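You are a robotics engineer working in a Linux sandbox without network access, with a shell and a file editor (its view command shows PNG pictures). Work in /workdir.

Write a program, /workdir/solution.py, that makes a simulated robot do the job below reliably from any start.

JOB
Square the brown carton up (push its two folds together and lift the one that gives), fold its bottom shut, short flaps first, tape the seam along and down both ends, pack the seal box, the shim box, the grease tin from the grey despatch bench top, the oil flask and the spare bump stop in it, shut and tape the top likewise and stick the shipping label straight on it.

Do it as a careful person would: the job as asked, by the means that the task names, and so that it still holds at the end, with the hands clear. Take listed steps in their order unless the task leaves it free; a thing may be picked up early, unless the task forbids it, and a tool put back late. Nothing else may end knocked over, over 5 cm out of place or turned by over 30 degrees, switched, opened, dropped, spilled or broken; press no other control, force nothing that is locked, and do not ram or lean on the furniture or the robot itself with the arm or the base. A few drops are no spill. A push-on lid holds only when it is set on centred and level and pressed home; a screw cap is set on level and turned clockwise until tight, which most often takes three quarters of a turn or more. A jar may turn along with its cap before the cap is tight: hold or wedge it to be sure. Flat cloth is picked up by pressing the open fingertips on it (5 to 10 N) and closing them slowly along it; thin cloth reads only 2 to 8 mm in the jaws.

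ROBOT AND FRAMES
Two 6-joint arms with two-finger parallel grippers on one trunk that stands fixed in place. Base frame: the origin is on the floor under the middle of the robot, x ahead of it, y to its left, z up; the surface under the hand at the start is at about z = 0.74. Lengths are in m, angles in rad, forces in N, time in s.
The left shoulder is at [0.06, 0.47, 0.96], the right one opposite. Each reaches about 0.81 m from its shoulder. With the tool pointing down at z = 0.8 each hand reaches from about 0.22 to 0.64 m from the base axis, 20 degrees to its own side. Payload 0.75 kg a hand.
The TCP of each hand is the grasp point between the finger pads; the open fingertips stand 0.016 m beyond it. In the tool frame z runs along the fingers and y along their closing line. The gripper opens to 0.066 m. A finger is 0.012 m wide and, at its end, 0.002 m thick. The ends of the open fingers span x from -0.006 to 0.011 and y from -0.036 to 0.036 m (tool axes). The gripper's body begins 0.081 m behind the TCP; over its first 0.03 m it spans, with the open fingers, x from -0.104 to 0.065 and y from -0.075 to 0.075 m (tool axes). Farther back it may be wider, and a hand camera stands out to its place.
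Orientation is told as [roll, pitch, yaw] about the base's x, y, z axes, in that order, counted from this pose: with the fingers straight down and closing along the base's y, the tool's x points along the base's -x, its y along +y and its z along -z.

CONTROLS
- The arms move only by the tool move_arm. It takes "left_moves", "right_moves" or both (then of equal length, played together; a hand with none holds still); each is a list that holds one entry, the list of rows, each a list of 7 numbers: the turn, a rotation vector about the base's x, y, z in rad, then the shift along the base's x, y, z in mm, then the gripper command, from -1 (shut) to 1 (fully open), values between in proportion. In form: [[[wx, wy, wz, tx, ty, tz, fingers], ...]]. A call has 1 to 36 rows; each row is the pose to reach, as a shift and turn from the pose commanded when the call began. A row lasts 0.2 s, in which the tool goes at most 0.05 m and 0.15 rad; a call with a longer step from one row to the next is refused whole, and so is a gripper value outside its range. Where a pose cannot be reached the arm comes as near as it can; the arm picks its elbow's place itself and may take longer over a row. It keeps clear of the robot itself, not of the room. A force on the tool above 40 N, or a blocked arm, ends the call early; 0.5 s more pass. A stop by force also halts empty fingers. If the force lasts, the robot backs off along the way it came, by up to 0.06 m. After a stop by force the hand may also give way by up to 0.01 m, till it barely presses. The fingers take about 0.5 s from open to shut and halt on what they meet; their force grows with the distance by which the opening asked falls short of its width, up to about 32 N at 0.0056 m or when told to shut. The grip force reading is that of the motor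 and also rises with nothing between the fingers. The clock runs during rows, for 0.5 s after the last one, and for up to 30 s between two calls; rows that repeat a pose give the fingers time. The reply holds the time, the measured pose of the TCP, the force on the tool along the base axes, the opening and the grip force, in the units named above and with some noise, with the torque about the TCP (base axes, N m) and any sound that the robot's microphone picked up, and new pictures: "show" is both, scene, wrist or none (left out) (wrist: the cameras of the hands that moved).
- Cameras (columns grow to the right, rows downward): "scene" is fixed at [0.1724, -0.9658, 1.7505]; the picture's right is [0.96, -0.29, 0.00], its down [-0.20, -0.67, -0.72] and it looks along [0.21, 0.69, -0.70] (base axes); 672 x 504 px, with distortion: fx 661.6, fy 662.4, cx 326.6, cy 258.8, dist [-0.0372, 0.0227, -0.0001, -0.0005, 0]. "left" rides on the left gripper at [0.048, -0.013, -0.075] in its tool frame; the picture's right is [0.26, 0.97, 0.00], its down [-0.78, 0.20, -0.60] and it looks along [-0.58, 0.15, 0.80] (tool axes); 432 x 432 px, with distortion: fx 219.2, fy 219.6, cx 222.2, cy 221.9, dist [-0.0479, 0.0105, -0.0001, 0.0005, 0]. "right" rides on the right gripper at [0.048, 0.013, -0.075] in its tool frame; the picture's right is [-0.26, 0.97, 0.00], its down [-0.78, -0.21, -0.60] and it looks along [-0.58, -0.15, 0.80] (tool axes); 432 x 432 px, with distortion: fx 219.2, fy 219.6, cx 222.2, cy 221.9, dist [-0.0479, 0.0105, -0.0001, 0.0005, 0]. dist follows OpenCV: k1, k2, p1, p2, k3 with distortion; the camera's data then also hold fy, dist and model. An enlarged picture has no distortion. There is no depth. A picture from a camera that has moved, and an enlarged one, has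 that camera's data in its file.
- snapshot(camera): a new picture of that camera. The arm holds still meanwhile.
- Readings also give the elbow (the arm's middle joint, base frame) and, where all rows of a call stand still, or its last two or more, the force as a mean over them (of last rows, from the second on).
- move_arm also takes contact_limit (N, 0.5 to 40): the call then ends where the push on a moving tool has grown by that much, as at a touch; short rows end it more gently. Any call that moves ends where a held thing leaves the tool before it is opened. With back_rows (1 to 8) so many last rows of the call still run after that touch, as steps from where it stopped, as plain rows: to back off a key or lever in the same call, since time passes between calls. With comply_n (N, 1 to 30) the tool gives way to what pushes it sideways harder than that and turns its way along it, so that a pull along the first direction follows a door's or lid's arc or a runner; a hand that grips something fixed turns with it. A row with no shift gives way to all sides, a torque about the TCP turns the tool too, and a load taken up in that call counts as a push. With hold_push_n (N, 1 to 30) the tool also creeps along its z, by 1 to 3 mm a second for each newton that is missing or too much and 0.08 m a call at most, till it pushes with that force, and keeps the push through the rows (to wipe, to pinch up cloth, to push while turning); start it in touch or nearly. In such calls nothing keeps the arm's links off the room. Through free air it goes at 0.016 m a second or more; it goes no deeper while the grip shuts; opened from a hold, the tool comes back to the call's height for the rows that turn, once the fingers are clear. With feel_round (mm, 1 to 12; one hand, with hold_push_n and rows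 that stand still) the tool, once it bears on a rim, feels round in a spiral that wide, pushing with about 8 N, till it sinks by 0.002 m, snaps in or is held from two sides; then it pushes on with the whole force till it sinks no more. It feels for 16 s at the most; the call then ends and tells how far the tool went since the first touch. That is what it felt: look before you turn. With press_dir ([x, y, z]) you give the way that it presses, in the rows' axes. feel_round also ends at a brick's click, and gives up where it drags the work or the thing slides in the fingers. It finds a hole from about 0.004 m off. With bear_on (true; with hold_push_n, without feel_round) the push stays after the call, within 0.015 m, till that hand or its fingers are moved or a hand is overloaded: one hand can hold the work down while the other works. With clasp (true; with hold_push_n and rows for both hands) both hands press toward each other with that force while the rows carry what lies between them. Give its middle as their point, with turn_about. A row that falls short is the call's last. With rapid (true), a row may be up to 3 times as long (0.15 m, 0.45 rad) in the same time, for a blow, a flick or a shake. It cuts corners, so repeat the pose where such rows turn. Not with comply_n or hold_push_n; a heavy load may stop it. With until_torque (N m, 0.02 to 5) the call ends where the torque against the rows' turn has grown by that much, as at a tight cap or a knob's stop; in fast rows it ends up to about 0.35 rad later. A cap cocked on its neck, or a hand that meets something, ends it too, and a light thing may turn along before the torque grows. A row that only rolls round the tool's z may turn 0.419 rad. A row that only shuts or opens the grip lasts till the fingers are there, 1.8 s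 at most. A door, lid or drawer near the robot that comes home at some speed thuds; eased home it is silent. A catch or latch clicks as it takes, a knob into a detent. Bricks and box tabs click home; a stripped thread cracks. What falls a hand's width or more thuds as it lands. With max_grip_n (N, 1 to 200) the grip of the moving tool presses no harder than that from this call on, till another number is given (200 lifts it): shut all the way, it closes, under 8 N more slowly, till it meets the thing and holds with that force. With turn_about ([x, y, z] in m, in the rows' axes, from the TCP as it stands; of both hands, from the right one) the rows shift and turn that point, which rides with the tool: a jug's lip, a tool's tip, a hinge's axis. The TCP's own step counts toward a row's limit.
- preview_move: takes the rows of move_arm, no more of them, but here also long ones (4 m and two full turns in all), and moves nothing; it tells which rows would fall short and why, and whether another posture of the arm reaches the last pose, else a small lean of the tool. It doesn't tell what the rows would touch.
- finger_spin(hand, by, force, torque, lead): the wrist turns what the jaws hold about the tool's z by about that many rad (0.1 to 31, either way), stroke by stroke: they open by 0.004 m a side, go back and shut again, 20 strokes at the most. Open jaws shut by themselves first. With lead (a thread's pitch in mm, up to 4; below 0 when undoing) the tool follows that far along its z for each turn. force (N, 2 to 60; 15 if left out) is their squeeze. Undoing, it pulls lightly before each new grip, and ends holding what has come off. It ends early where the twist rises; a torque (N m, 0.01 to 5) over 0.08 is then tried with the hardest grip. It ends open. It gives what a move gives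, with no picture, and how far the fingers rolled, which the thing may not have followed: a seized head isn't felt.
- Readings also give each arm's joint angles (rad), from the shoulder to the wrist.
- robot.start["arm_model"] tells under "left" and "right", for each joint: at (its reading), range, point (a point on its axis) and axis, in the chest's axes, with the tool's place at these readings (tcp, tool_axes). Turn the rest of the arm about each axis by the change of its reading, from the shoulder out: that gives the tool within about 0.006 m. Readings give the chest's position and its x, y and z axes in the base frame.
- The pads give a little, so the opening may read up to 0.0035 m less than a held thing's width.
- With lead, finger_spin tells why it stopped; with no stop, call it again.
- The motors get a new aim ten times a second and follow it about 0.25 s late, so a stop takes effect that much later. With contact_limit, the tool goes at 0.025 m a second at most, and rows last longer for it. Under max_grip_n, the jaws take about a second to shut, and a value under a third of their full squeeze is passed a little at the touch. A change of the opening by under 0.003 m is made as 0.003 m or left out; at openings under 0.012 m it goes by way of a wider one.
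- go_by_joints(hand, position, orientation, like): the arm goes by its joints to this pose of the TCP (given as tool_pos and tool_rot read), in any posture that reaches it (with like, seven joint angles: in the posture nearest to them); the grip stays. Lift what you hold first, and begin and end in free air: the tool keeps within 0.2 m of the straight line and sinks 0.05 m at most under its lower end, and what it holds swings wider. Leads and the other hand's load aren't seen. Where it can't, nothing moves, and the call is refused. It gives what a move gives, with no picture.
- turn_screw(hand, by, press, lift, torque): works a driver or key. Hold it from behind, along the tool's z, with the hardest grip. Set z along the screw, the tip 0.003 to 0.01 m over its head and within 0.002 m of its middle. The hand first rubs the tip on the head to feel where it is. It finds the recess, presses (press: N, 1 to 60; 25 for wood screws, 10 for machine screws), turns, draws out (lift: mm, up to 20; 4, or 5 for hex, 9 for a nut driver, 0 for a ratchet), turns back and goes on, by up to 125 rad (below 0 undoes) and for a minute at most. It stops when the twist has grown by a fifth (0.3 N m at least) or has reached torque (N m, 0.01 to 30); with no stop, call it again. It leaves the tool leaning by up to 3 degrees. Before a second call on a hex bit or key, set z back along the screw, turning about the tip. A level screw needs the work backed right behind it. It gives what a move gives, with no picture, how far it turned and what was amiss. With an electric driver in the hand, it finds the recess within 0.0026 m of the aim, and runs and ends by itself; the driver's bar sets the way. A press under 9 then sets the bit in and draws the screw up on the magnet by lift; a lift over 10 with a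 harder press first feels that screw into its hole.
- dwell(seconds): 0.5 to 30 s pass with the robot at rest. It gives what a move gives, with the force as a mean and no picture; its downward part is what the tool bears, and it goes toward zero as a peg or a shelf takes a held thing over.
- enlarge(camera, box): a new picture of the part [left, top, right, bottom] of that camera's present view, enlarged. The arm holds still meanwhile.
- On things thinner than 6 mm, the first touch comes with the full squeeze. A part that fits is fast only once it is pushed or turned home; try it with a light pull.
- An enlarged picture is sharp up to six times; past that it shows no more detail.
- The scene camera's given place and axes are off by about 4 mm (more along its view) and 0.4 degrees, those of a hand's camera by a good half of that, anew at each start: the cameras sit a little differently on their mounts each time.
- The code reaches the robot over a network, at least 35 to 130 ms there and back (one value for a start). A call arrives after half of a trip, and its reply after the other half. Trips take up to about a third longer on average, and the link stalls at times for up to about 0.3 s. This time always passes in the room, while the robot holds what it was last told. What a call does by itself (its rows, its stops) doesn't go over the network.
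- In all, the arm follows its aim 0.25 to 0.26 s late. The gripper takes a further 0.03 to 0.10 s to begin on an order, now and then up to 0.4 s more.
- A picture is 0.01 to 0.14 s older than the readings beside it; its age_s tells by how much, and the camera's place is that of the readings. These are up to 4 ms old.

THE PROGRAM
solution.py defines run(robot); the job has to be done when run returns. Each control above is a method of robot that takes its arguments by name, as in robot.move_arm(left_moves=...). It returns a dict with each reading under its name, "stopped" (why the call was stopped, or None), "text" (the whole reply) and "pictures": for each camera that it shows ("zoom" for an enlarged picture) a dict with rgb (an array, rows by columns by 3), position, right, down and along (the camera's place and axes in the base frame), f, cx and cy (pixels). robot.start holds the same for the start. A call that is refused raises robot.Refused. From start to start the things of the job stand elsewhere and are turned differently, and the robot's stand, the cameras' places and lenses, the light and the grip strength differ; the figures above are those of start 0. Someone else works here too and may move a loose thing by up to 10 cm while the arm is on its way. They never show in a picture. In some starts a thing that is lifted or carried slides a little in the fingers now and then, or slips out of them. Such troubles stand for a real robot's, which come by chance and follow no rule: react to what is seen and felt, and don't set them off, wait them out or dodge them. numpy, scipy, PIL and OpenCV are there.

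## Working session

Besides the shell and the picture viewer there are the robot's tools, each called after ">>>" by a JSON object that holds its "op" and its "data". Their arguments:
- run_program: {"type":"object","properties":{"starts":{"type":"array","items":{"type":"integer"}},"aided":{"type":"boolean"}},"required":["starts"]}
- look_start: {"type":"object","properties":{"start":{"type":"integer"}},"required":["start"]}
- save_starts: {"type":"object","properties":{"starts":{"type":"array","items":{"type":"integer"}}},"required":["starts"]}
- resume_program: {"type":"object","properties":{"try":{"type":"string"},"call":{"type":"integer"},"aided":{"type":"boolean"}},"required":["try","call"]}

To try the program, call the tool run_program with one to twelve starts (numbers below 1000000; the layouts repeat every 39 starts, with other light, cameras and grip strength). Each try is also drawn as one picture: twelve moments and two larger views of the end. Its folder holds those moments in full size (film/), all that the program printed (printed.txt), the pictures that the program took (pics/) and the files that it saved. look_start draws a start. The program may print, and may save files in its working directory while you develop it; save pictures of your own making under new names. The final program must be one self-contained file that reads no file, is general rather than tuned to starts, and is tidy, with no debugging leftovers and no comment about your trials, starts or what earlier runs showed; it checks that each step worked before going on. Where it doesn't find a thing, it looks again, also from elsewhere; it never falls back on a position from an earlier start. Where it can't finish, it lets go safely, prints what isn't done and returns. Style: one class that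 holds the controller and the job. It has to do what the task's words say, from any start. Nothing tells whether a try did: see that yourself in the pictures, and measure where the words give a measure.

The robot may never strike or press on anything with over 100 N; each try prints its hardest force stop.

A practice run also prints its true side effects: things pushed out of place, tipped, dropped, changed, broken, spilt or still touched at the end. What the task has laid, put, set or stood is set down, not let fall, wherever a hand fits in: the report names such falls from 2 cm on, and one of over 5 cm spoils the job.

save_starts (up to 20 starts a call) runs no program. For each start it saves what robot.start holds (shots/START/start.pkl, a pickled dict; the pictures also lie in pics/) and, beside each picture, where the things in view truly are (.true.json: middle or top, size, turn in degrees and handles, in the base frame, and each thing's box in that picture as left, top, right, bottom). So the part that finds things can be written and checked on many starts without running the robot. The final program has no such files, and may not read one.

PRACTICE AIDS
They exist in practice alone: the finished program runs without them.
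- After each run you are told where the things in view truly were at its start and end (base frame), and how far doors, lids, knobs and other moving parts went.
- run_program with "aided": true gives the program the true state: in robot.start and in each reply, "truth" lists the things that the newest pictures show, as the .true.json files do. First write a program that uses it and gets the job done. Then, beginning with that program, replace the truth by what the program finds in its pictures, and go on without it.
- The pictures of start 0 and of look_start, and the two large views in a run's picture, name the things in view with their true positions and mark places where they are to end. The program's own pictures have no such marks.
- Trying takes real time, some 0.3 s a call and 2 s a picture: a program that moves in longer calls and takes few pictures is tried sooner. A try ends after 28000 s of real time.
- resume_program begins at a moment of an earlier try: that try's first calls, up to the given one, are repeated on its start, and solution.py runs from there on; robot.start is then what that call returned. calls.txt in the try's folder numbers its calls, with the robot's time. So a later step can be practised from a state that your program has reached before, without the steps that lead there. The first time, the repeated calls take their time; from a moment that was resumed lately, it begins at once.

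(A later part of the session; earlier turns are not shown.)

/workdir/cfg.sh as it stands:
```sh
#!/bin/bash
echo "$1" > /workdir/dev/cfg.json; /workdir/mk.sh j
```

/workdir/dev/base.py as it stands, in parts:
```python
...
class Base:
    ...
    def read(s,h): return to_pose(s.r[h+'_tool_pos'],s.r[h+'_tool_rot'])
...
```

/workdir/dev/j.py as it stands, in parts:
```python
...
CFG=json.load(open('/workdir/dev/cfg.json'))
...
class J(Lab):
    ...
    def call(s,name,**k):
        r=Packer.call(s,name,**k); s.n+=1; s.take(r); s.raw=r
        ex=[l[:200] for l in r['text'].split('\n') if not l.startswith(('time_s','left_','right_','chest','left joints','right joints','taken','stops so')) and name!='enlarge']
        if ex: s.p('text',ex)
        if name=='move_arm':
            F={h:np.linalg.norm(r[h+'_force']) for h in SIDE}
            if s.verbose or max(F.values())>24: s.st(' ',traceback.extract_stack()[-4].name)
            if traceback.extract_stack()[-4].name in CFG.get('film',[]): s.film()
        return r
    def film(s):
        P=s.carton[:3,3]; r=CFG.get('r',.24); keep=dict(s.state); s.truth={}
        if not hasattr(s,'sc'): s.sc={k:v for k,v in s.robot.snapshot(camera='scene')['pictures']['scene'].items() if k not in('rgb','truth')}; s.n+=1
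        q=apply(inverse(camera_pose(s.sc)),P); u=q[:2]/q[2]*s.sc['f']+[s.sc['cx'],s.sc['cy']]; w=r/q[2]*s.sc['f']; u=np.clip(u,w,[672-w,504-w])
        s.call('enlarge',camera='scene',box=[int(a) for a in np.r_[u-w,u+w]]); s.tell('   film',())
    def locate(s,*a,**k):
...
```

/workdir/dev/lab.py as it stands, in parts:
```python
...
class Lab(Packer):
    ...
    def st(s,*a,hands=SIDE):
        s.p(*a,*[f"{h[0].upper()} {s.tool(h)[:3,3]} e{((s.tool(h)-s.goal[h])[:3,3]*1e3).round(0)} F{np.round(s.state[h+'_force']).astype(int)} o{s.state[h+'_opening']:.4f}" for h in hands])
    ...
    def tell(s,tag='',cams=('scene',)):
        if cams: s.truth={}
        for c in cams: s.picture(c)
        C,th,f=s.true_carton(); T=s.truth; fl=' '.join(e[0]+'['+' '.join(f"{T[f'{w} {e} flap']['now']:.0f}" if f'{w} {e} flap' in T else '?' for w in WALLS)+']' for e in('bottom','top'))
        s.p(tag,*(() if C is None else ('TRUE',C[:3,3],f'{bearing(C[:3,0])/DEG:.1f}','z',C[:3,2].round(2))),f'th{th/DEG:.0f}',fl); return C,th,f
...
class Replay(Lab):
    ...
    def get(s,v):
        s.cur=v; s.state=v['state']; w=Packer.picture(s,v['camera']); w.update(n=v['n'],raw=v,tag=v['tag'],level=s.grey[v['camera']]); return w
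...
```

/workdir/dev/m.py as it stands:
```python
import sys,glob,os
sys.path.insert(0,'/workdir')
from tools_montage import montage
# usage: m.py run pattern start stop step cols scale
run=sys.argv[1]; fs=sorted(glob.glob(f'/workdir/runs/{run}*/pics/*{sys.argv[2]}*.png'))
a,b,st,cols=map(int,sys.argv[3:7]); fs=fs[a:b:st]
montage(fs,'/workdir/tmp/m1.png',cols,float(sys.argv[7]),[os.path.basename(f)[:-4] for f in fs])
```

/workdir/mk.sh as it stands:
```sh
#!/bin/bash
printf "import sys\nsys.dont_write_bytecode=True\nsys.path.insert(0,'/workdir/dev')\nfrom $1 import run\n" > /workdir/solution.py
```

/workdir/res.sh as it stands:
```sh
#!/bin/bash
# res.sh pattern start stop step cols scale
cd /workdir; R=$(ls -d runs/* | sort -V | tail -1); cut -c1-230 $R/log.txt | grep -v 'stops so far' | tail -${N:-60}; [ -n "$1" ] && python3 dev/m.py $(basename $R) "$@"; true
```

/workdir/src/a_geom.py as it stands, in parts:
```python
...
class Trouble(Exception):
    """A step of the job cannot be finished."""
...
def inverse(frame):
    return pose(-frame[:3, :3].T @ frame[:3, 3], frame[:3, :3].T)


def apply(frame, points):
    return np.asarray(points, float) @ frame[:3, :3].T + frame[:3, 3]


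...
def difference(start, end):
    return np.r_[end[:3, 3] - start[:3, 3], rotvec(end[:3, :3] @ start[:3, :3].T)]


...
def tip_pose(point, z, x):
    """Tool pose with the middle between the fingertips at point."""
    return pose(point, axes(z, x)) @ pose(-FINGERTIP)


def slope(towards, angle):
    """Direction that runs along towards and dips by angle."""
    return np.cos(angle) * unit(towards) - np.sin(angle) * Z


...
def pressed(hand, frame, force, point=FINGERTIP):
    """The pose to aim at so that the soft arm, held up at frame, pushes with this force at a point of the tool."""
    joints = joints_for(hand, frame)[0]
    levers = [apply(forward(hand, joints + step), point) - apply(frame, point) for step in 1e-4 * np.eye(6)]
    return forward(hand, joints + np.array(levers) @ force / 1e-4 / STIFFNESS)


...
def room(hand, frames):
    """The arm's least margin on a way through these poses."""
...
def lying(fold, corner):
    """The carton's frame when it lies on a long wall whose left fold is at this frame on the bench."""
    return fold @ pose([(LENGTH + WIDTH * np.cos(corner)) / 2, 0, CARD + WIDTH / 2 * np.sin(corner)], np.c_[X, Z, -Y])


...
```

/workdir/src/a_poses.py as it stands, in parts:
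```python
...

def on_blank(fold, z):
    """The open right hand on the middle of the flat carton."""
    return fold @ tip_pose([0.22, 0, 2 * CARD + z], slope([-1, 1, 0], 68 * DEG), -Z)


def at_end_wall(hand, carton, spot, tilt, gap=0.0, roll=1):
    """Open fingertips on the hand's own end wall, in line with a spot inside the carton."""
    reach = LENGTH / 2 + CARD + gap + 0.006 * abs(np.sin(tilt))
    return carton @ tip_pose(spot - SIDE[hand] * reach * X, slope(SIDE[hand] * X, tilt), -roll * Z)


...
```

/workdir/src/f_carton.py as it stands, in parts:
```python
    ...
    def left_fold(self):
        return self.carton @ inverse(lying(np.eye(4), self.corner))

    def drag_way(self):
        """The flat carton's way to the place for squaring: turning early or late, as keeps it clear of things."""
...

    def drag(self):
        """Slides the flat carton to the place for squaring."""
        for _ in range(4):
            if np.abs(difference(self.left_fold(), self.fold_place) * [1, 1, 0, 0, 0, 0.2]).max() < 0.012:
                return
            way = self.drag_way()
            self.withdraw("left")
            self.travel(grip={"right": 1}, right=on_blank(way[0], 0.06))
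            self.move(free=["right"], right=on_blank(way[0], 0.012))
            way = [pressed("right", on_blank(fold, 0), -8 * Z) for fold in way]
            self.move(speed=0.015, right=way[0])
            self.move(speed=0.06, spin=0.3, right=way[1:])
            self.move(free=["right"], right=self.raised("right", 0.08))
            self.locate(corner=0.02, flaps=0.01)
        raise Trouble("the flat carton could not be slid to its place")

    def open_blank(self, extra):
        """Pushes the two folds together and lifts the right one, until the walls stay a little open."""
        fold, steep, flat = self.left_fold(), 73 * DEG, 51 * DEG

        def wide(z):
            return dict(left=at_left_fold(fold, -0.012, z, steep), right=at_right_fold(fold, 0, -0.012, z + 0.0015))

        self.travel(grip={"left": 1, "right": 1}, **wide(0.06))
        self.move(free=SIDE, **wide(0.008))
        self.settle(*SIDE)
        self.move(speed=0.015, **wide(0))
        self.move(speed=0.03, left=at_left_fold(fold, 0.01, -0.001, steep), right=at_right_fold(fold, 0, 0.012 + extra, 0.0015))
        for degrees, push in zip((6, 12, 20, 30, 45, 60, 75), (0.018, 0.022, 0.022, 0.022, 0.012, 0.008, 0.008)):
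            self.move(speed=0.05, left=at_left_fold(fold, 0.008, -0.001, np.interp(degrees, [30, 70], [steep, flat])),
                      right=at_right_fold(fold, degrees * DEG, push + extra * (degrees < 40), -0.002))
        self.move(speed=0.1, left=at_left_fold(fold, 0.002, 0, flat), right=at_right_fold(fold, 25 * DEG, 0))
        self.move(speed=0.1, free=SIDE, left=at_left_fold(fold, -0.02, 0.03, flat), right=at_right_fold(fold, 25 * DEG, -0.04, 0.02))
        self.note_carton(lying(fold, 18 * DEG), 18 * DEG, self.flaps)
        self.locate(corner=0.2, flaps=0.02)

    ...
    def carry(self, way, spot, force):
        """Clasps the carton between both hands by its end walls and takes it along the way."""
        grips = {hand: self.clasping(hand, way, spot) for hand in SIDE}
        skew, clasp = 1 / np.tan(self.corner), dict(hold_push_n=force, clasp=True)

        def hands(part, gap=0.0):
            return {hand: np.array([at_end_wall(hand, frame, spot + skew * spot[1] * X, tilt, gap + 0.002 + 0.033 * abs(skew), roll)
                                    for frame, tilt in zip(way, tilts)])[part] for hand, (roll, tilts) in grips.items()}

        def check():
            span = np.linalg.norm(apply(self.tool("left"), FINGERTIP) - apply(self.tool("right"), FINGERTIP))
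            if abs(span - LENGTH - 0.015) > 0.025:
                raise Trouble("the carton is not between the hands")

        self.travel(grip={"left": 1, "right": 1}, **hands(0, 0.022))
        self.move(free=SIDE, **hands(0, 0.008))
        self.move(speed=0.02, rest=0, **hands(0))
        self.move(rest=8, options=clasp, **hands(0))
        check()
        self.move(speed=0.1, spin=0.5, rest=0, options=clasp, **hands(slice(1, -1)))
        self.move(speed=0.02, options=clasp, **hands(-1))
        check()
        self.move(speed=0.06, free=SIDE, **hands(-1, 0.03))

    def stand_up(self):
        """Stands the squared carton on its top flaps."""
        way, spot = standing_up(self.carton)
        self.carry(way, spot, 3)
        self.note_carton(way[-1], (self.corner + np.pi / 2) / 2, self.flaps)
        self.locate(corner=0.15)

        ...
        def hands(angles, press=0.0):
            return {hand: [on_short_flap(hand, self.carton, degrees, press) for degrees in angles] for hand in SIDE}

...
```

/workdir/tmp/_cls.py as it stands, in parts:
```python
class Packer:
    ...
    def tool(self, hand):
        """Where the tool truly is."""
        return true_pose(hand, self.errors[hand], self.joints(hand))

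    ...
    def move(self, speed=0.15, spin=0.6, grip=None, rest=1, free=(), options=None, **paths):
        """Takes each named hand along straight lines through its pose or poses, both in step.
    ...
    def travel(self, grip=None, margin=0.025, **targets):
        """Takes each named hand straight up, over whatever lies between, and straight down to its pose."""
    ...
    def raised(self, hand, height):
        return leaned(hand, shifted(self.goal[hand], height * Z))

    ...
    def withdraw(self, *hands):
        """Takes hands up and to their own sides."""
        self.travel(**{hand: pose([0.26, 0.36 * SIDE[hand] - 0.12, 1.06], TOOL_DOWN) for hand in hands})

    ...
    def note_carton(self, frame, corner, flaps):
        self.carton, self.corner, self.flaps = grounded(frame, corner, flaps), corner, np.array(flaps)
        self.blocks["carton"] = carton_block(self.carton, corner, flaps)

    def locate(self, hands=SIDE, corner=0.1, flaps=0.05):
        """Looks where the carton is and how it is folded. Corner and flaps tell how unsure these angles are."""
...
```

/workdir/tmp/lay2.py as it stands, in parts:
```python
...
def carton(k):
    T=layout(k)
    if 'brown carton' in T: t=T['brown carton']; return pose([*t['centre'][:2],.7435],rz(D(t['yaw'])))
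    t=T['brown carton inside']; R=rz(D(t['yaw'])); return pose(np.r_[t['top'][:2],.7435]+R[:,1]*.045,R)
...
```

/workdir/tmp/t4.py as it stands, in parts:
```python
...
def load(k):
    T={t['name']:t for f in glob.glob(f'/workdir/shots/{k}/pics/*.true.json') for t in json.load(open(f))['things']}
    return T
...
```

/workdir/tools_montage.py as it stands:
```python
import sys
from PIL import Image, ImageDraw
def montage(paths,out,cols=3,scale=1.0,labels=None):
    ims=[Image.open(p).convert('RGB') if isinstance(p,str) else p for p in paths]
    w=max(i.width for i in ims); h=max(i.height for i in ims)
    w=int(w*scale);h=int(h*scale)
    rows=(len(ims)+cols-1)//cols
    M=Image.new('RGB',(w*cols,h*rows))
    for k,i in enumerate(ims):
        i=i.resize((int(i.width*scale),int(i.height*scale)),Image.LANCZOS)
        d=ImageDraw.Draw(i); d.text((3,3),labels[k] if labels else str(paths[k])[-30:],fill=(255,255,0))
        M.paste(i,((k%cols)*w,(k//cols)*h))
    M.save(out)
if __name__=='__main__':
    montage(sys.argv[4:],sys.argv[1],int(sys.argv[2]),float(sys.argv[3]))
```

View /workdir/tmp/m1.png

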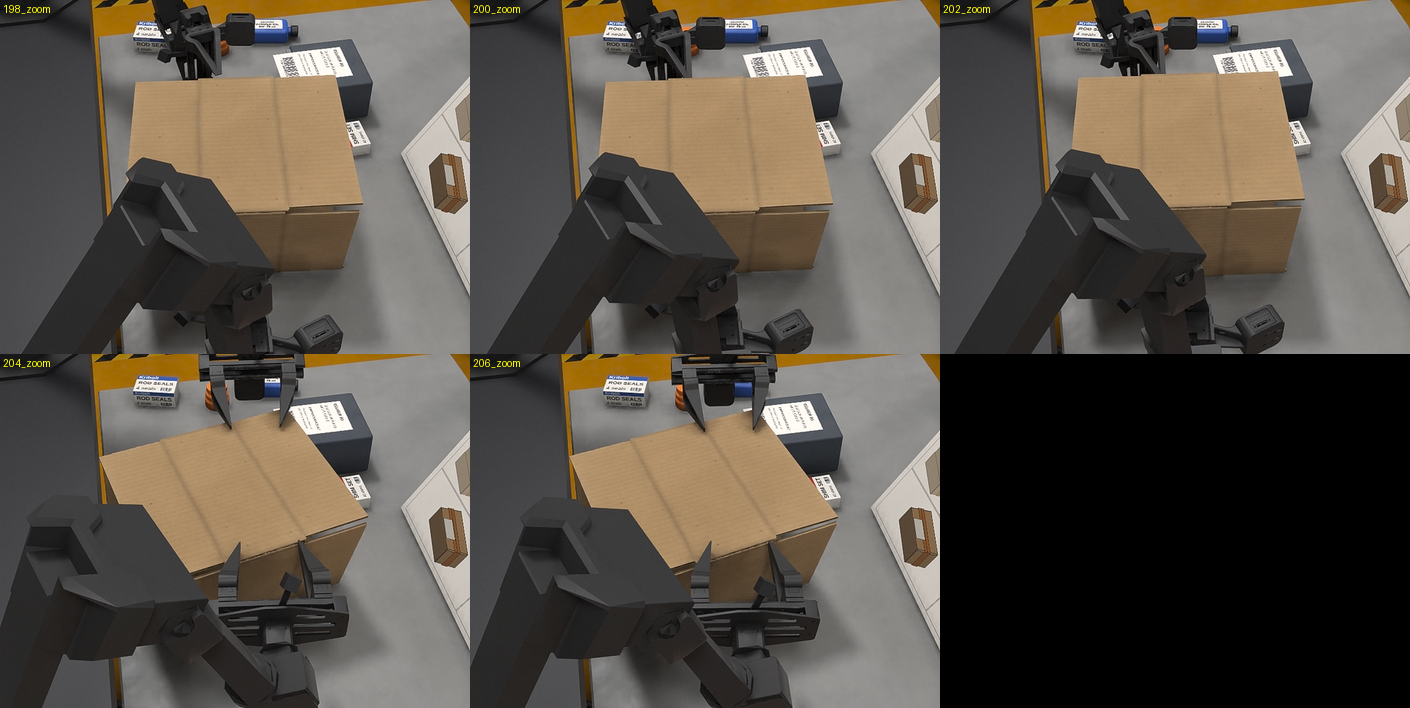

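```bash
cd /workdir; python3 - <<'E'
p='src/f_carton.py'; t=open(p).read()
t=t.replace("self.move(rest=8, options=clasp, **hands(0))","self.move(rest=15, options=clasp, **hands(0))").replace("self.carry(way, spot, 3)","self.carry(way, spot, 6)")
a=t.index('    def drag(self)'); b=t.index('    def open_blank')
t=t[:a]+'''    def drag(self):
        """Slides the flat carton to the place for squaring, with both hands if the left one reaches it."""
        for allowed in (0.015, 0.015, 0.02, 0.035):
            if np.abs(difference(self.left_fold(), self.fold_place) * [1, 1, 0, 0, 0, 0.2]).max() < allowed:
                return
            way, spots = self.drag_way(), {"left": 0.07, "right": 0.33}
            if room("left", [on_blank("left", fold, 0.07, z) for fold in way for z in (0.04, 0)]) < 0.1:
                spots = {"right": 0.21}
                self.withdraw("left")
            self.travel(grip={hand: 1 for hand in spots}, **{hand: on_blank(hand, way[0], x, 0.04) for hand, x in spots.items()})
            self.move(free=spots, **{hand: on_blank(hand, way[0], x, 0.01) for hand, x in spots.items()})
            paths = {hand: [pressed(hand, on_blank(hand, fold, x, 0), -5 * Z) for fold in way] for hand, x in spots.items()}
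            self.move(speed=0.015, **{hand: path[0] for hand, path in paths.items()})
            self.move(speed=0.06, spin=0.3, **{hand: path[1:] for hand, path in paths.items()})
            self.move(free=spots, **{hand: self.raised(hand, 0.06) for hand in spots})
            self.note_carton(lying(way[-1], self.corner), self.corner, self.flaps)
            self.locate(corner=0.02, flaps=0.01)
        raise Trouble("the flat carton could not be slid to its place")

'''+t[b:]
open(p,'w').write(t)
p='src/a_poses.py'; t=open(p).read()
a=t.index('def on_blank'); b=t.index('def at_end_wall')
t=t[:a]+'''def on_blank(hand, fold, x, z):
    """An open hand on top of the flat carton."""
    return fold @ tip_pose([x, 0, 0.013 + z], slope([SIDE[hand], 0.6, 0], (55 if hand == "left" else 68) * DEG), -Z)


'''+t[b:]
open(p,'w').write(t)
E
./cfg.sh '{"stop":"place1","fatal":true,"resume":["050_start21","square"],"verbose":["stand","place1"],"film":["carry"]}'
```

```text
(no output)
```

>>> {"op": "resume_program", "data": {"try": "050_start21", "call": 160, "aided": true}}

```text
start 21: the program ran to its end; ended at 300 s after 13 calls; force stops 0; side effects: w carton is still touched; w carton right is still touched; w carton back is still touched; picture: runs/052_start21/film.png
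truly, at the start (base frame, m): brown carton middle [0.37, -0.065, 0.742], turned -90.0 degrees; seal box middle [0.255, 0.235, 0.756], turned -87.0 degrees; brown carton inside top [0.325, -0.065, 0.828], turned -90.0 degrees; shim box middle [0.565, 0.08, 0.751], turned 93.0 degrees; grease tin middle [0.33, 0.135, 0.753], turned -80.0 degrees; oil flask middle [0.34, 0.243, 0.755], turned -93.0 degrees; spare bump stop middle [0.433, 0.264, 0.76], turned -16.0 degrees; shipping label middle [0.525, 0.195, 0.815], turned -90.0 degrees; brown carton left wall middle [0.37, -0.03, 0.749], turned to 2.0 degrees (shut 90.0, open 0.0); brown carton left bottom flap middle [0.28, -0.03, 0.749], turned to 0.0 degrees (shut 90.0, open 0.0); brown carton front bottom flap middle [0.276, -0.065, 0.742], turned to 0.0 degrees (shut 90.0, open 0.0); brown carton left top flap middle [0.46, -0.03, 0.749], turned to 0.0 degrees (shut 90.0, open 0.0); brown carton front top flap middle [0.464, -0.065, 0.742], turned to 0.0 degrees (shut 90.0, open 0.0); brown carton back wall middle [0.37, -0.235, 0.752], turned to 178.0 degrees (shut 90.0, open 0.0); brown carton back bottom flap middle [0.276, -0.235, 0.752], turned to 0.0 degrees (shut 90.0, open 0.0); brown carton back top flap middle [0.464, -0.235, 0.752], turned to 0.0 degrees (shut 90.0, open 0.0)
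truly, at the end (base frame, m): brown carton middle [0.241, -0.028, 0.876], turned -57.0 degrees; brown carton inside top [0.313, 0.019, 0.921], turned -57.0 degrees; shim box middle [0.565, 0.08, 0.751], turned 93.0 degrees; oil flask middle [0.502, 0.382, 0.755], turned -11.0 degrees; spare bump stop middle [0.394, 0.364, 0.76], turned 10.0 degrees; shipping label middle [0.525, 0.195, 0.815], turned -90.0 degrees; brown carton right wall middle [0.393, -0.124, 0.876], turned to 60.3 degrees (shut 90.0, open 0.0); brown carton right bottom flap middle [0.393, -0.124, 0.966], turned to -0.0 degrees (shut 90.0, open 0.0); brown carton back wall middle [0.413, -0.016, 0.876], turned to 119.7 degrees (shut 90.0, open 0.0); brown carton back bottom flap middle [0.413, -0.016, 0.97], turned to 0.0 degrees (shut 90.0, open 0.0); brown carton right top flap middle [0.393, -0.124, 0.787], turned to -0.0 degrees (shut 90.0, open 0.0); brown carton back top flap middle [0.414, -0.015, 0.783], turned to -0.4 degrees (shut 90.0, open 0.0); brown carton left wall middle [0.262, 0.081, 0.876], turned to 60.3 degrees (shut 90.0, open 0.0); brown carton left bottom flap middle [0.262, 0.081, 0.966], turned to 0.0 degrees (shut 90.0, open 0.0); brown carton left top flap middle [0.262, 0.076, 0.787], turned to 6.4 degrees (shut 90.0, open 0.0); brown carton front bottom flap middle [0.241, -0.027, 0.97], turned to 1.1 degrees (shut 90.0, open 0.0)
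truly, parts that move: brown carton left wall turns from 90 (shut) to 0 (open) degrees: 2 at the start, 2 to 90 on the way, 60.3 at the end; brown carton left bottom flap turns from 90 (shut) to 0 (open) degrees: 0 at the start, 0 to 0 on the way, 0 at the end; brown carton front bottom flap turns from 90 (shut) to 0 (open) degrees: 0 at the start, 0 to 1.2 on the way, 1.1 at the end; brown carton left top flap turns from 90 (shut) to 0 (open) degrees: 0 at the start, 0 to 6.6 on the way, 6.4 at the end; brown carton front top flap turns from 90 (shut) to 0 (open) degrees: 0 at the start, 0 to 0.1 on the way, 0.1 at the end; brown carton back wall turns from 90 (shut) to 0 (open) degrees: 178 at the start, 90 to 178 on the way, 119.7 at the end; brown carton back bottom flap turns from 90 (shut) to 0 (open) degrees: 0 at the start, 0 to 0 on the way, 0 at the end; brown carton back top flap turns from 90 (shut) to 0 (open) degrees: 0 at the start, -1.3 to 0 on the way, -0.4 at the end
```

```bash
cd /workdir; ./res.sh zoom 0 12 1 4 0.6 | grep -v travel
```

```text
[163 288]   carry L [0.359 0.12  0.854] e[ 0.  0. -0.] F[-4  3  6] o0.0661 R [ 0.323 -0.194  0.854] e[-1.  0. -1.] F[-1  0 -8] o0.0661
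[165 288]    film TRUE [ 0.363 -0.034  0.826] -98.0 z [-0.99  0.14  0.  ] th77 b[1 -0 0 0] t[? -0 -1 7]
[166 290]   carry L [0.359 0.111 0.854] e[ 1. -1. -1.] F[-4  3  5] o0.0661 R [ 0.325 -0.187  0.856] e[ 0. -0.  1.] F[-3 -2 -7] o0.0661
[167 290]    film TRUE [ 0.363 -0.034  0.826] -98.0 z [-0.99  0.14  0.  ] th77 b[1 -0 0 0] t[? -0 -1 7]
[168 294]   carry L [0.368 0.103 0.855] e[10. -8. -0.] F[-4 10  6] o0.0661 R [ 0.332 -0.176  0.858] e[ 8. 11.  3.] F[-4 -8 -2] o0.0658
[169 294]    film TRUE [ 0.37  -0.04   0.829] -98.8 z [-0.99  0.15  0.  ] th90 b[1 -0 0 0] t[? -0 -1 7]
[170 298]   carry L [0.407 0.075 0.919] e[ -1. -30.  -0.] F[-8  4  2] o0.0661 R [ 0.373 -0.163  0.914] e[ 4. 29.  0.] F[-5 -2  4] o0.0661
[171 298]    film TRUE [ 0.325 -0.023  0.893] -67.0 z [-0.24 -0.1   0.97] th63 b[? -0 0 0] t[? -0 -1 6]
[172 300]   carry L [0.409 0.064 0.896] e[  1. -40.  -4.] F[-5  6  4] o0.0658 R [ 0.381 -0.15   0.895] e[12. 42.  2.] F[-5 -5  6] o0.0658
[173 300]    film TRUE [ 0.327 -0.022  0.876] -57.0 z [-0. -0.  1.] th60 b[? -0 0 0] t[? -0 -0 6]
[173 300] RECOVER the carton is not between the hands ['attempt', 'stand_up', 'carry', 'check']
[173 300] L [0.409 0.064 0.896] e[  1. -40.  -4.] F[-5  6  4] o0.0658 R [ 0.381 -0.15   0.895] e[12. 42.  2.] F[-5 -5  6] o0.0658
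```

View /workdir/tmp/m1.png

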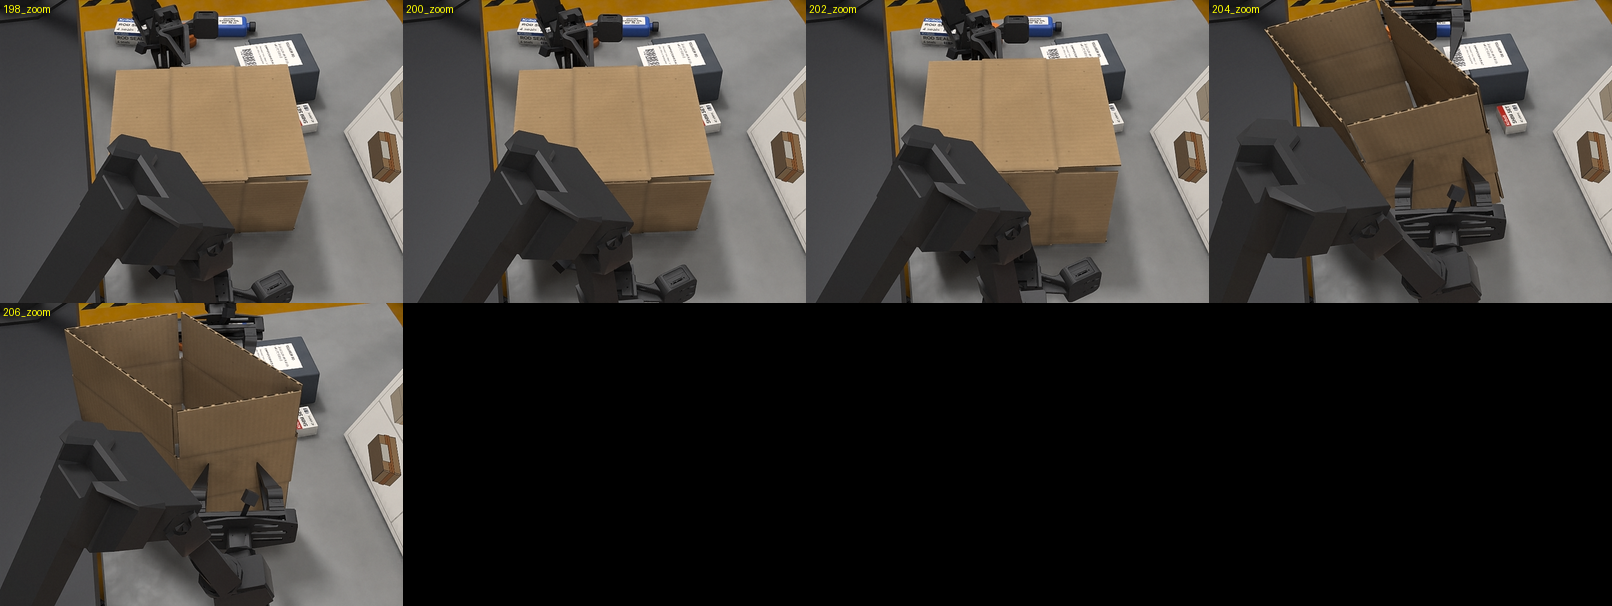

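```bash
cd /workdir; for r in 027 030 031 032 033; do echo $r; grep -A8 -E "clasp|stood" runs/$r*/log.txt | cut -c1-200 | head -14; done
```

```text
027
030
[40 54] clasp L [0.373 0.09  0.856] e[ 4. -3.  3.] F[-3  7 -2] o0.0661 R [ 0.353 -0.193  0.878] e[3. 4. 1.] F[-4 -6  3] o0.0661
[41 58] L [0.424 0.081 0.923] e[10.  1.  9.] F[-5  8  4] o0.0661 R [ 0.4   -0.195  0.916] e[ 4. -1.  2.] F[-6 -6  3] o0.0661
[42 58] stood C [ 0.372 -0.053  0.9  ] x [-0.2  -0.98 -0.02] z [-0.01 -0.02  1.  ] th100 b[? -0 0 0] t[? -0 ? 3]
[43 60] L [0.424 0.082 0.902] e[10.  2. 10.] F[-5  8  3] o0.0661 R [ 0.401 -0.195  0.895] e[ 5. -1.  3.] F[-7 -5  4] o0.0661
[44 60] down C [ 0.373 -0.053  0.88 ] x [-0.19 -0.98 -0.02] z [-0.01 -0.02  1.  ] th100 b[? -0 0 0] t[? -0 ? 3]
[45 61] L [0.418 0.101 0.903] e[ 2. -6. 11.] F[ 7 -5 -7] o0.0661 R [ 0.396 -0.216  0.896] e[2. 5. 3.] F[ 6  1 -8] o0.0661
[47 62] stood C [ 0.37  -0.054  0.876] x [-0.17 -0.99 -0.  ] z [-0. -0.  1.] th96 b[1 -0 0 0] t[? ? ? 3]
[48 64] CK stood 48
[52 74] clasp L [0.396 0.079 0.916] e[4. 2. 0.] F[-7  8  1] o0.0661 R [ 0.351 -0.186  0.914] e[ 3. -0. -2.] F[-7 -8  2] o0.0661
[53 76] L [ 0.234 -0.025  0.929] e[ -6. -13.  -1.] F[-5 13 -1] o0.0661 R [ 0.457 -0.177  0.93 ] e[ 7.  1. -0.] F[-10  -8  -1] o0.0661
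[54 76] carried C [ 0.347 -0.098  0.876] x [ 0.78 -0.63  0.  ] z [-0.  0.  1.] th90 b[1 -0 0 0] t[? -0 ? 3]
[55 78] L [ 0.233 -0.027  0.911] e[ -7. -14.  -4.] F[-4  5  3] o0.0661 R [ 0.456 -0.177  0.913] e[ 6.  0. -1.] F[ 7 -2  4] o0.0661
[56 78] down C [ 0.347 -0.098  0.876] x [ 0.78 -0.62 -0.  ] z [-0. -0.  1.] th90 b[1 -0 ? 0] t[? -0 ? 3]
[57 79] L [ 0.224 -0.01   0.915] e[  6. -14.   0.] F[  2 -12  -3] o0.0661 R [ 0.465 -0.18   0.915] e[-6. 14.  0.] F[-14  -6  -2] o0.0661
031
032
033
```

```bash
cd /workdir; ls runs/052_start21/film; tail -14 runs/052_start21/calls.txt | cut -c1-250; python3 - <<'E'
import glob,sys
sys.path.insert(0,'/workdir')
from tools_montage import montage
fs=sorted(glob.glob('/workdir/runs/052_start21/film/*.png'))[6:12]
montage(fs,'/workdir/tmp/m1.png',3,0.8,[f[-12:] for f in fs])
E
```

```text
00_279s.png
01_279s.png
02_279s.png
03_288s.png
04_288s.png
05_288s.png
06_288s.png
07_288s.png
08_288s.png
09_300s.png
10_300s.png
11_300s.png
160 280.9 s dwell
161 285.4 s move_arm
162 287.4 s move_arm
163 288.4 s move_arm
164 288.5 s snapshot
165 288.6 s enlarge
166 289.8 s move_arm
167 289.8 s enlarge
168 293.6 s move_arm
169 293.7 s enlarge
170 297.7 s move_arm
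171 297.8 s enlarge
172 299.8 s move_arm
173 299.8 s enlarge
```

View /workdir/tmp/m1.png

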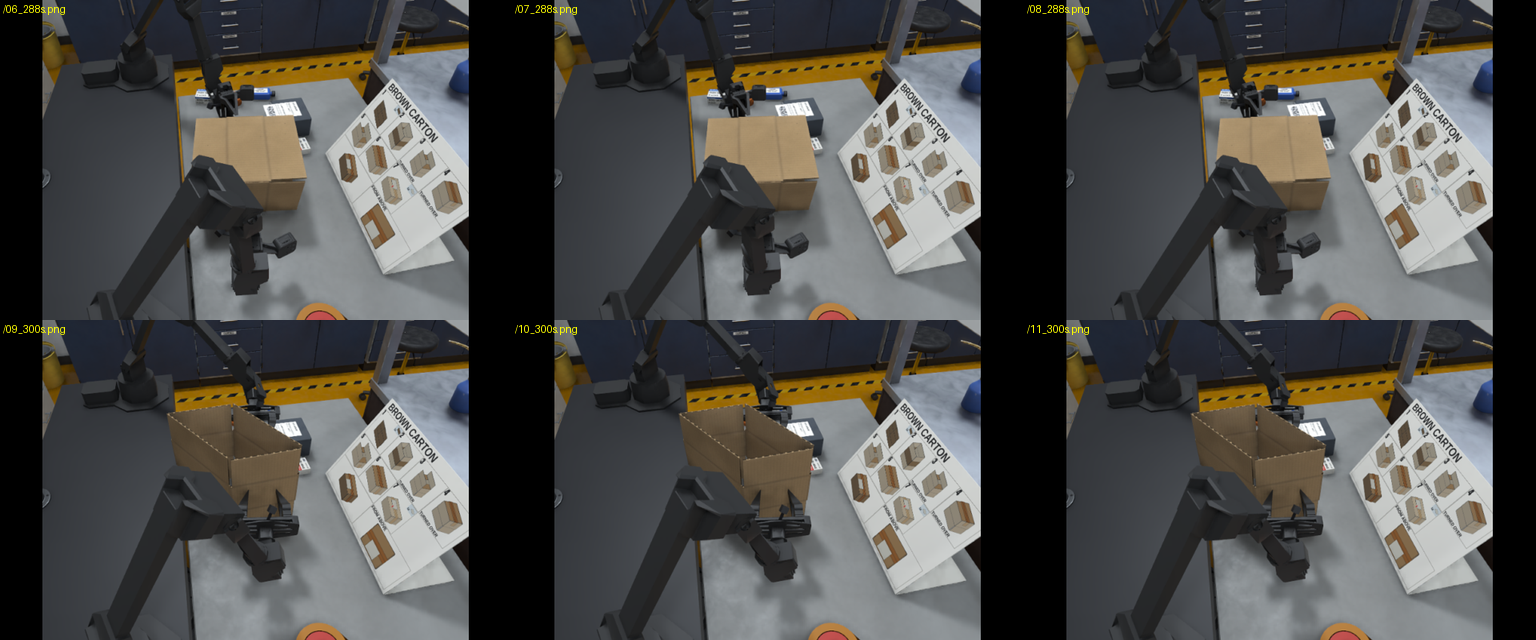

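```bash
cd /workdir; python3 - <<'E'
p='dev/j.py'; t=open(p).read()
t=t.replace("""            if s.verbose or max(F.values())>24: s.st(' ',traceback.extract_stack()[-4].name)
            if traceback.extract_stack()[-4].name in CFG.get('film',[]): s.film()
""","""            who=[x.name for x in traceback.extract_stack() if '_cls' in x.filename and x.name not in('move','play','swing','roll','call')][-1]
            if (s.verbose and who!='travel') or max(F.values())>24: s.st(' ',who)
            if who in CFG.get('film',[]): s.film()
""")
t=t.replace("    def film(s):","""    def move(s,**k):
        who=[x.name for x in traceback.extract_stack() if '_cls' in x.filename and x.name not in('roll',)][-1]
        P={h:np.reshape(k[h],(-1,4,4)) for h in SIDE if h in k}; n=max([1]+[len(p) for p in P.values()]); st=CFG.get('split',{}).get(who)
        if not st or n==1: return super().move(**k)
        for i in range(0,n,st): super().move(**{**k,**{h:p[i:i+st] for h,p in P.items()},'free':k.get('free',()) if i+st>=n else ()})
    def film(s):""",1)
t=t.replace("s.tell('   film',())","""C,th,f=s.tell('   film',())
        if C is not None: s.p('      tips',*[(apply(inverse(C)@s.tool(h),FINGERTIP)*1e3).round(0) for h in SIDE])""")
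open(p,'w').write(t)
E
./cfg.sh '{"stop":"stand","fatal":true,"resume":["050_start21","square"],"verbose":["stand","place1"],"film":["carry"],"split":{"carry":1}}'
```

```text
(no output)
```

>>> {"op": "resume_program", "data": {"try": "050_start21", "call": 160, "aided": true}}

```text
start 21: the program ran to its end; ended at 305 s after 25 calls; force stops 0; side effects: w carton is still touched; w carton right is still touched; w carton back top is still touched; picture: runs/053_start21/film.png
truly, at the start (base frame, m): brown carton middle [0.37, -0.065, 0.742], turned -90.0 degrees; seal box middle [0.255, 0.235, 0.756], turned -87.0 degrees; brown carton inside top [0.325, -0.065, 0.828], turned -90.0 degrees; shim box middle [0.565, 0.08, 0.751], turned 93.0 degrees; grease tin middle [0.33, 0.135, 0.753], turned -80.0 degrees; oil flask middle [0.34, 0.243, 0.755], turned -93.0 degrees; spare bump stop middle [0.433, 0.264, 0.76], turned -16.0 degrees; shipping label middle [0.525, 0.195, 0.815], turned -90.0 degrees; brown carton left wall middle [0.37, -0.03, 0.749], turned to 2.0 degrees (shut 90.0, open 0.0); brown carton left bottom flap middle [0.28, -0.03, 0.749], turned to 0.0 degrees (shut 90.0, open 0.0); brown carton front bottom flap middle [0.276, -0.065, 0.742], turned to 0.0 degrees (shut 90.0, open 0.0); brown carton left top flap middle [0.46, -0.03, 0.749], turned to 0.0 degrees (shut 90.0, open 0.0); brown carton front top flap middle [0.464, -0.065, 0.742], turned to 0.0 degrees (shut 90.0, open 0.0); brown carton back wall middle [0.37, -0.235, 0.752], turned to 178.0 degrees (shut 90.0, open 0.0); brown carton back bottom flap middle [0.276, -0.235, 0.752], turned to 0.0 degrees (shut 90.0, open 0.0); brown carton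 back top flap middle [0.464, -0.235, 0.752], turned to 0.0 degrees (shut 90.0, open 0.0)
truly, at the end (base frame, m): brown carton middle [0.212, 0.009, 0.846], turned -67.0 degrees; seal box middle [0.288, 0.403, 0.756], turned -16.0 degrees; brown carton inside top [0.246, 0.023, 0.936], turned -67.0 degrees; shim box middle [0.565, 0.08, 0.751], turned 93.0 degrees; oil flask middle [0.502, 0.382, 0.755], turned -11.0 degrees; spare bump stop middle [0.394, 0.364, 0.76], turned 10.0 degrees; shipping label middle [0.525, 0.195, 0.815], turned -90.0 degrees; brown carton right wall middle [0.328, -0.118, 0.896], turned to 62.5 degrees (shut 90.0, open 0.0); brown carton back top flap middle [0.406, 0.004, 0.873], turned to 2.4 degrees (shut 90.0, open 0.0); brown carton right top flap middle [0.381, -0.095, 0.827], turned to -0.0 degrees (shut 90.0, open 0.0); brown carton back wall middle [0.351, -0.019, 0.946], turned to 117.5 degrees (shut 90.0, open 0.0); brown carton right bottom flap middle [0.274, -0.14, 0.964], turned to -0.0 degrees (shut 90.0, open 0.0); brown carton left top flap middle [0.289, 0.125, 0.827], turned to 6.3 degrees (shut 90.0, open 0.0); brown carton back bottom flap middle [0.295, -0.042, 1.018], turned to 0.0 degrees (shut 90.0, open 0.0); brown carton left wall middle [0.235, 0.108, 0.897], turned to 62.5 degrees (shut 90.0, open 0.0); brown carton front top flap middle [0.267, 0.032, 0.774], turned to -0.9 degrees (shut 90.0, open 0.0)
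truly, parts that move: brown carton left wall turns from 90 (shut) to 0 (open) degrees: 2 at the start, 2 to 91.7 on the way, 62.5 at the end; brown carton left bottom flap turns from 90 (shut) to 0 (open) degrees: 0 at the start, 0 to 0 on the way, 0 at the end; brown carton front bottom flap turns from 90 (shut) to 0 (open) degrees: 0 at the start, 0 to 1.2 on the way, 1.2 at the end; brown carton left top flap turns from 90 (shut) to 0 (open) degrees: 0 at the start, 0 to 6.6 on the way, 6.3 at the end; brown carton front top flap turns from 90 (shut) to 0 (open) degrees: 0 at the start, -0.9 to 0.2 on the way, -0.9 at the end; brown carton back wall turns from 90 (shut) to 0 (open) degrees: 178 at the start, 88.3 to 178 on the way, 117.5 at the end; brown carton back bottom flap turns from 90 (shut) to 0 (open) degrees: 0 at the start, 0 to 0 on the way, 0 at the end; brown carton back top flap turns from 90 (shut) to 0 (open) degrees: 0 at the start, -1.3 to 2.4 on the way, 2.4 at the end
```

```bash
cd /workdir; ./res.sh zoom 2 11 1 5 0.5 | grep -v travel | cut -c1-170
```

```text
[163 288]   carry L [0.36  0.121 0.855] e[2. 1. 0.] F[-3  2  4] o0.0661 R [ 0.322 -0.194  0.854] e[-1.  1. -1.] F[-3 -1 -6] o0.0661
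[165 288]    film TRUE [ 0.363 -0.034  0.826] -98.0 z [-0.99  0.14  0.  ] th77 b[1 -0 0 0] t[? -0 -1 7]
[165 288]       tips [-138.   28.   20.] [147.  27.  21.]
[166 290]   carry L [0.358 0.111 0.852] e[-0. -1. -3.] F[-3  2  6] o0.0661 R [ 0.325 -0.186  0.856] e[ 0. -0.  1.] F[-4 -2 -8] o0.0661
[167 290]    film TRUE [ 0.363 -0.034  0.826] -98.0 z [-0.99  0.14  0.  ] th77 b[1 -0 0 0] t[? -0 -1 7]
[167 290]       tips [-127.   25.   22.] [140.  29.  19.]
[168 294]   carry L [0.366 0.103 0.854] e[ 8. -8. -1.] F[-4 10  6] o0.0661 R [ 0.333 -0.176  0.857] e[ 8. 10.  2.] F[-4 -9 -2] o0.0661
[169 294]    film TRUE [ 0.37  -0.04   0.829] -98.6 z [-0.99  0.15  0.  ] th90 b[1 -0 0 0] t[? -0 -1 7]
[169 294]       tips [-125.   25.   21.] [124.  29.  19.]
[170 295]   carry L [0.366 0.103 0.875] e[ 8. -8. -2.] F[  4   3 -10] o0.0658 R [ 0.332 -0.176  0.876] e[ 8. 10. -1.] F[  4  -5 -10] o0.0658
[171 295]    film TRUE [ 0.37  -0.04   0.848] -98.9 z [-0.99  0.15  0.01] th91 b[1 -0 0 0] t[? -0 -1 7]
[171 295]       tips [-125.   25.   21.] [124.  29.  19.]
[172 296]   carry L [0.38  0.103 0.91 ] e[14. -7. -4.] F[ 0 10 -8] o0.0658 R [ 0.341 -0.175  0.909] e[ 9. 12. -3.] F[ 1 -7 -9] o0.0658
[173 296]    film TRUE [ 0.373 -0.039  0.878] -100.2 z [-0.95  0.17  0.27] th91 b[? -0 0 0] t[? -0 ? 7]
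[173 296]       tips [-126.   26.   21.] [123.  29.  19.]
[174 297]   carry L [0.39  0.103 0.936] e[16. -7. -5.] F[ 1 10 -8] o0.0661 R [ 0.35  -0.175  0.933] e[ 9. 13. -4.] F[ -3 -10  -9] o0.0661
[175 297]    film TRUE [ 0.374 -0.038  0.9  ] -100.5 z [-0.85  0.15  0.51] th92 b[? -0 0 0] t[? -0 -1 7]
[175 297]       tips [-126.   26.   21.] [123.  29.  18.]
[176 299]   carry L [0.4   0.102 0.951] e[16. -6. -4.] F[ 0 10 -6] o0.0661 R [ 0.359 -0.176  0.947] e[10. 13. -4.] F[-3 -9 -8] o0.0661
[177 299]    film TRUE [ 0.374 -0.037  0.915] -100.5 z [-0.69  0.13  0.71] th92 b[? -0 0 0] t[? -0 -1 7]
[177 299]       tips [-126.   27.   21.] [124.  30.  18.]
[178 300]   carry L [0.397 0.089 0.956] e[  4. -18.  -1.] F[-7  3  2] o0.0661 R [ 0.364 -0.172  0.949] e[ 7. 18. -2.] F[-5 -3  3] o0.0661
[179 300]    film TRUE [ 0.314 -0.027  0.907] -73.5 z [-0.54 -0.11  0.84] th68 b[? 0 0 0] t[? -0 -1 6]
[179 300]       tips [-70. 118. -18.] [140.  31.  24.]
[180 301]   carry L [0.399 0.074 0.944] e[ -3. -31.  -1.] F[-7  2  2] o0.0661 R [ 0.368 -0.162  0.94 ] e[ 4. 29.  1.] F[-6 -4  3] o0.0661
[181 301]    film TRUE [ 0.283 -0.015  0.894] -68.2 z [-0.69 -0.28  0.67] th71 b[? -0 0 ?] t[0 -0 -1 6]
[181 301]       tips [-26. 124. -69.] [154.  57.   9.]
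[182 302]   carry L [0.406 0.065 0.919] e[ -3. -39.  -0.] F[-6  4  3] o0.0661 R [ 0.376 -0.155  0.914] e[ 7. 37.  1.] F[-5 -3  5] o0.0661
[183 302]    film TRUE [ 0.283 -0.014  0.894] -68.1 z [-0.69 -0.28  0.67] th72 b[? -0 0 ?] t[0 -0 -1 6]
[183 302]       tips [-14. 107. -86.] [152.  45. -16.]
[184 304]   carry L [0.41  0.06  0.896] e[  1. -45.  -3.] F[-5  6  5] o0.0658 R [ 0.381 -0.144  0.895] e[11. 49.  1.] F[-5 -6  5] o0.0661
[185 304]    film TRUE [ 0.281 -0.005  0.896] -67.4 z [-0.6  -0.25  0.76] th63 b[? -0 0 ?] t[-1 -0 2 6]
[185 304]       tips [  3. 102. -91.] [152.  36. -29.]
[185 304] RECOVER the carton is not between the hands ['attempt', 'stand_up', 'carry', 'check']
[185 304] L [0.41  0.06  0.896] e[  1. -45.  -3.] F[-5  6  5] o0.0658 R [ 0.381 -0.144  0.895] e[11. 49.  1.] F[-5 -6  5] o0.0661
```

View /workdir/tmp/m1.png

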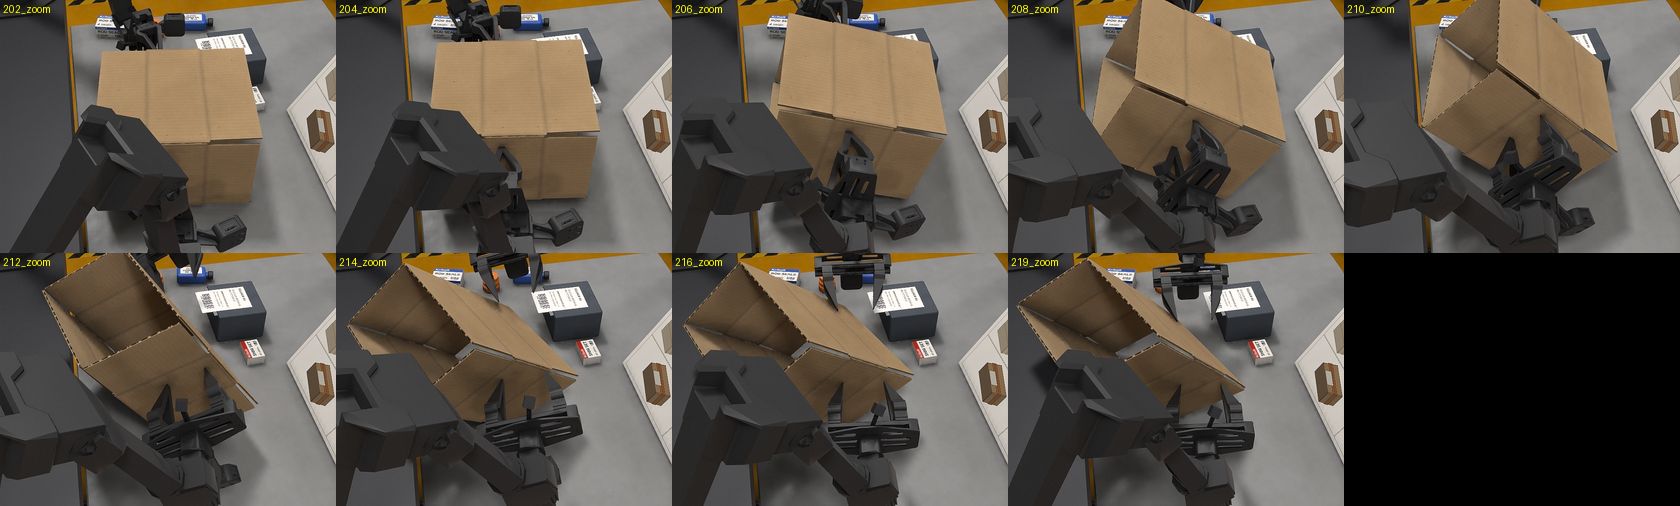

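```bash
cd /workdir; python3 - <<'E'
import sys; sys.path.insert(0,'dev')
from lab import *
d=pickle.load(open('runs/050_start21/views.pkl','rb'))
for v in d['views']:
    q=v['state']; print(v['n'],np.array(q['left_joint angles'])[[4,5,6]],np.array(q['right_joint angles'])[[4,5,6]]) if min(q['left_joint angles'][5],q['right_joint angles'][5])<0.25 else 0
print(pickle.load(open('runs/050_start21/ck_square.pkl','rb'))['state']['left_joint angles'])
print(pickle.load(open('shots/21/start.pkl','rb'))['arm_model']['left'])
E
sed -n '/^17[4-9]/p' runs/053_start21/calls.txt
```

```text
[1.0, 0.045, 0.0, 1.506, 0.133, 1.166, -0.084]
{'at': [0.87546, 0.1103, 0.0, 1.45368, 0.00035, 1.59209, 0.87214], 'range': [[-3.05433, 3.05433], [-1.81514, 1.22173], [0.0, 0.0], [0.03491, 3.10669], [-3.05433, 3.05433], [-1.8326, 2.19911], [-3.05433, 3.05433]], 'point': [[0.06, 0.47, -0.048], [0.06, 0.47, 0.0], [0.06, 0.47, 0.0], [0.1191, 0.3992, 0.2916], [0.2472, 0.2456, 0.293], [0.3113, 0.1689, 0.2937], [0.3103, 0.17, 0.189]], 'axis': [[0.0, 0.0, -1.0], [0.7678, 0.6407, 0.0], [0.0, 0.0, 0.0], [0.7678, 0.6407, 0.0], [-0.6407, 0.7678, -0.0069], [0.7678, 0.6407, -0.0003], [0.0094, -0.0109, 0.9999]], 'slides': [False, False, False, False, False, False, False], 'tcp': [0.3095, 0.171, 0.094], 'tool_axes': [[-1.0, 0.0025, 0.0087], [0.0026, 0.9999, 0.0108], [-0.0086, 0.0109, -0.9999]]}
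174 297.3 s move_arm
175 297.3 s enlarge
176 298.6 s move_arm
177 298.7 s enlarge
178 299.9 s move_arm
179 299.9 s enlarge
```

```bash
cd /workdir; ./cfg.sh '{"stop":"turn","fatal":true,"film":["carry","fold_long_flaps","fold_short_flaps","run_tape"],"split":{"carry":2},"verbose":["stand","bottom","turn"]}'
```

```text
(no output)
```

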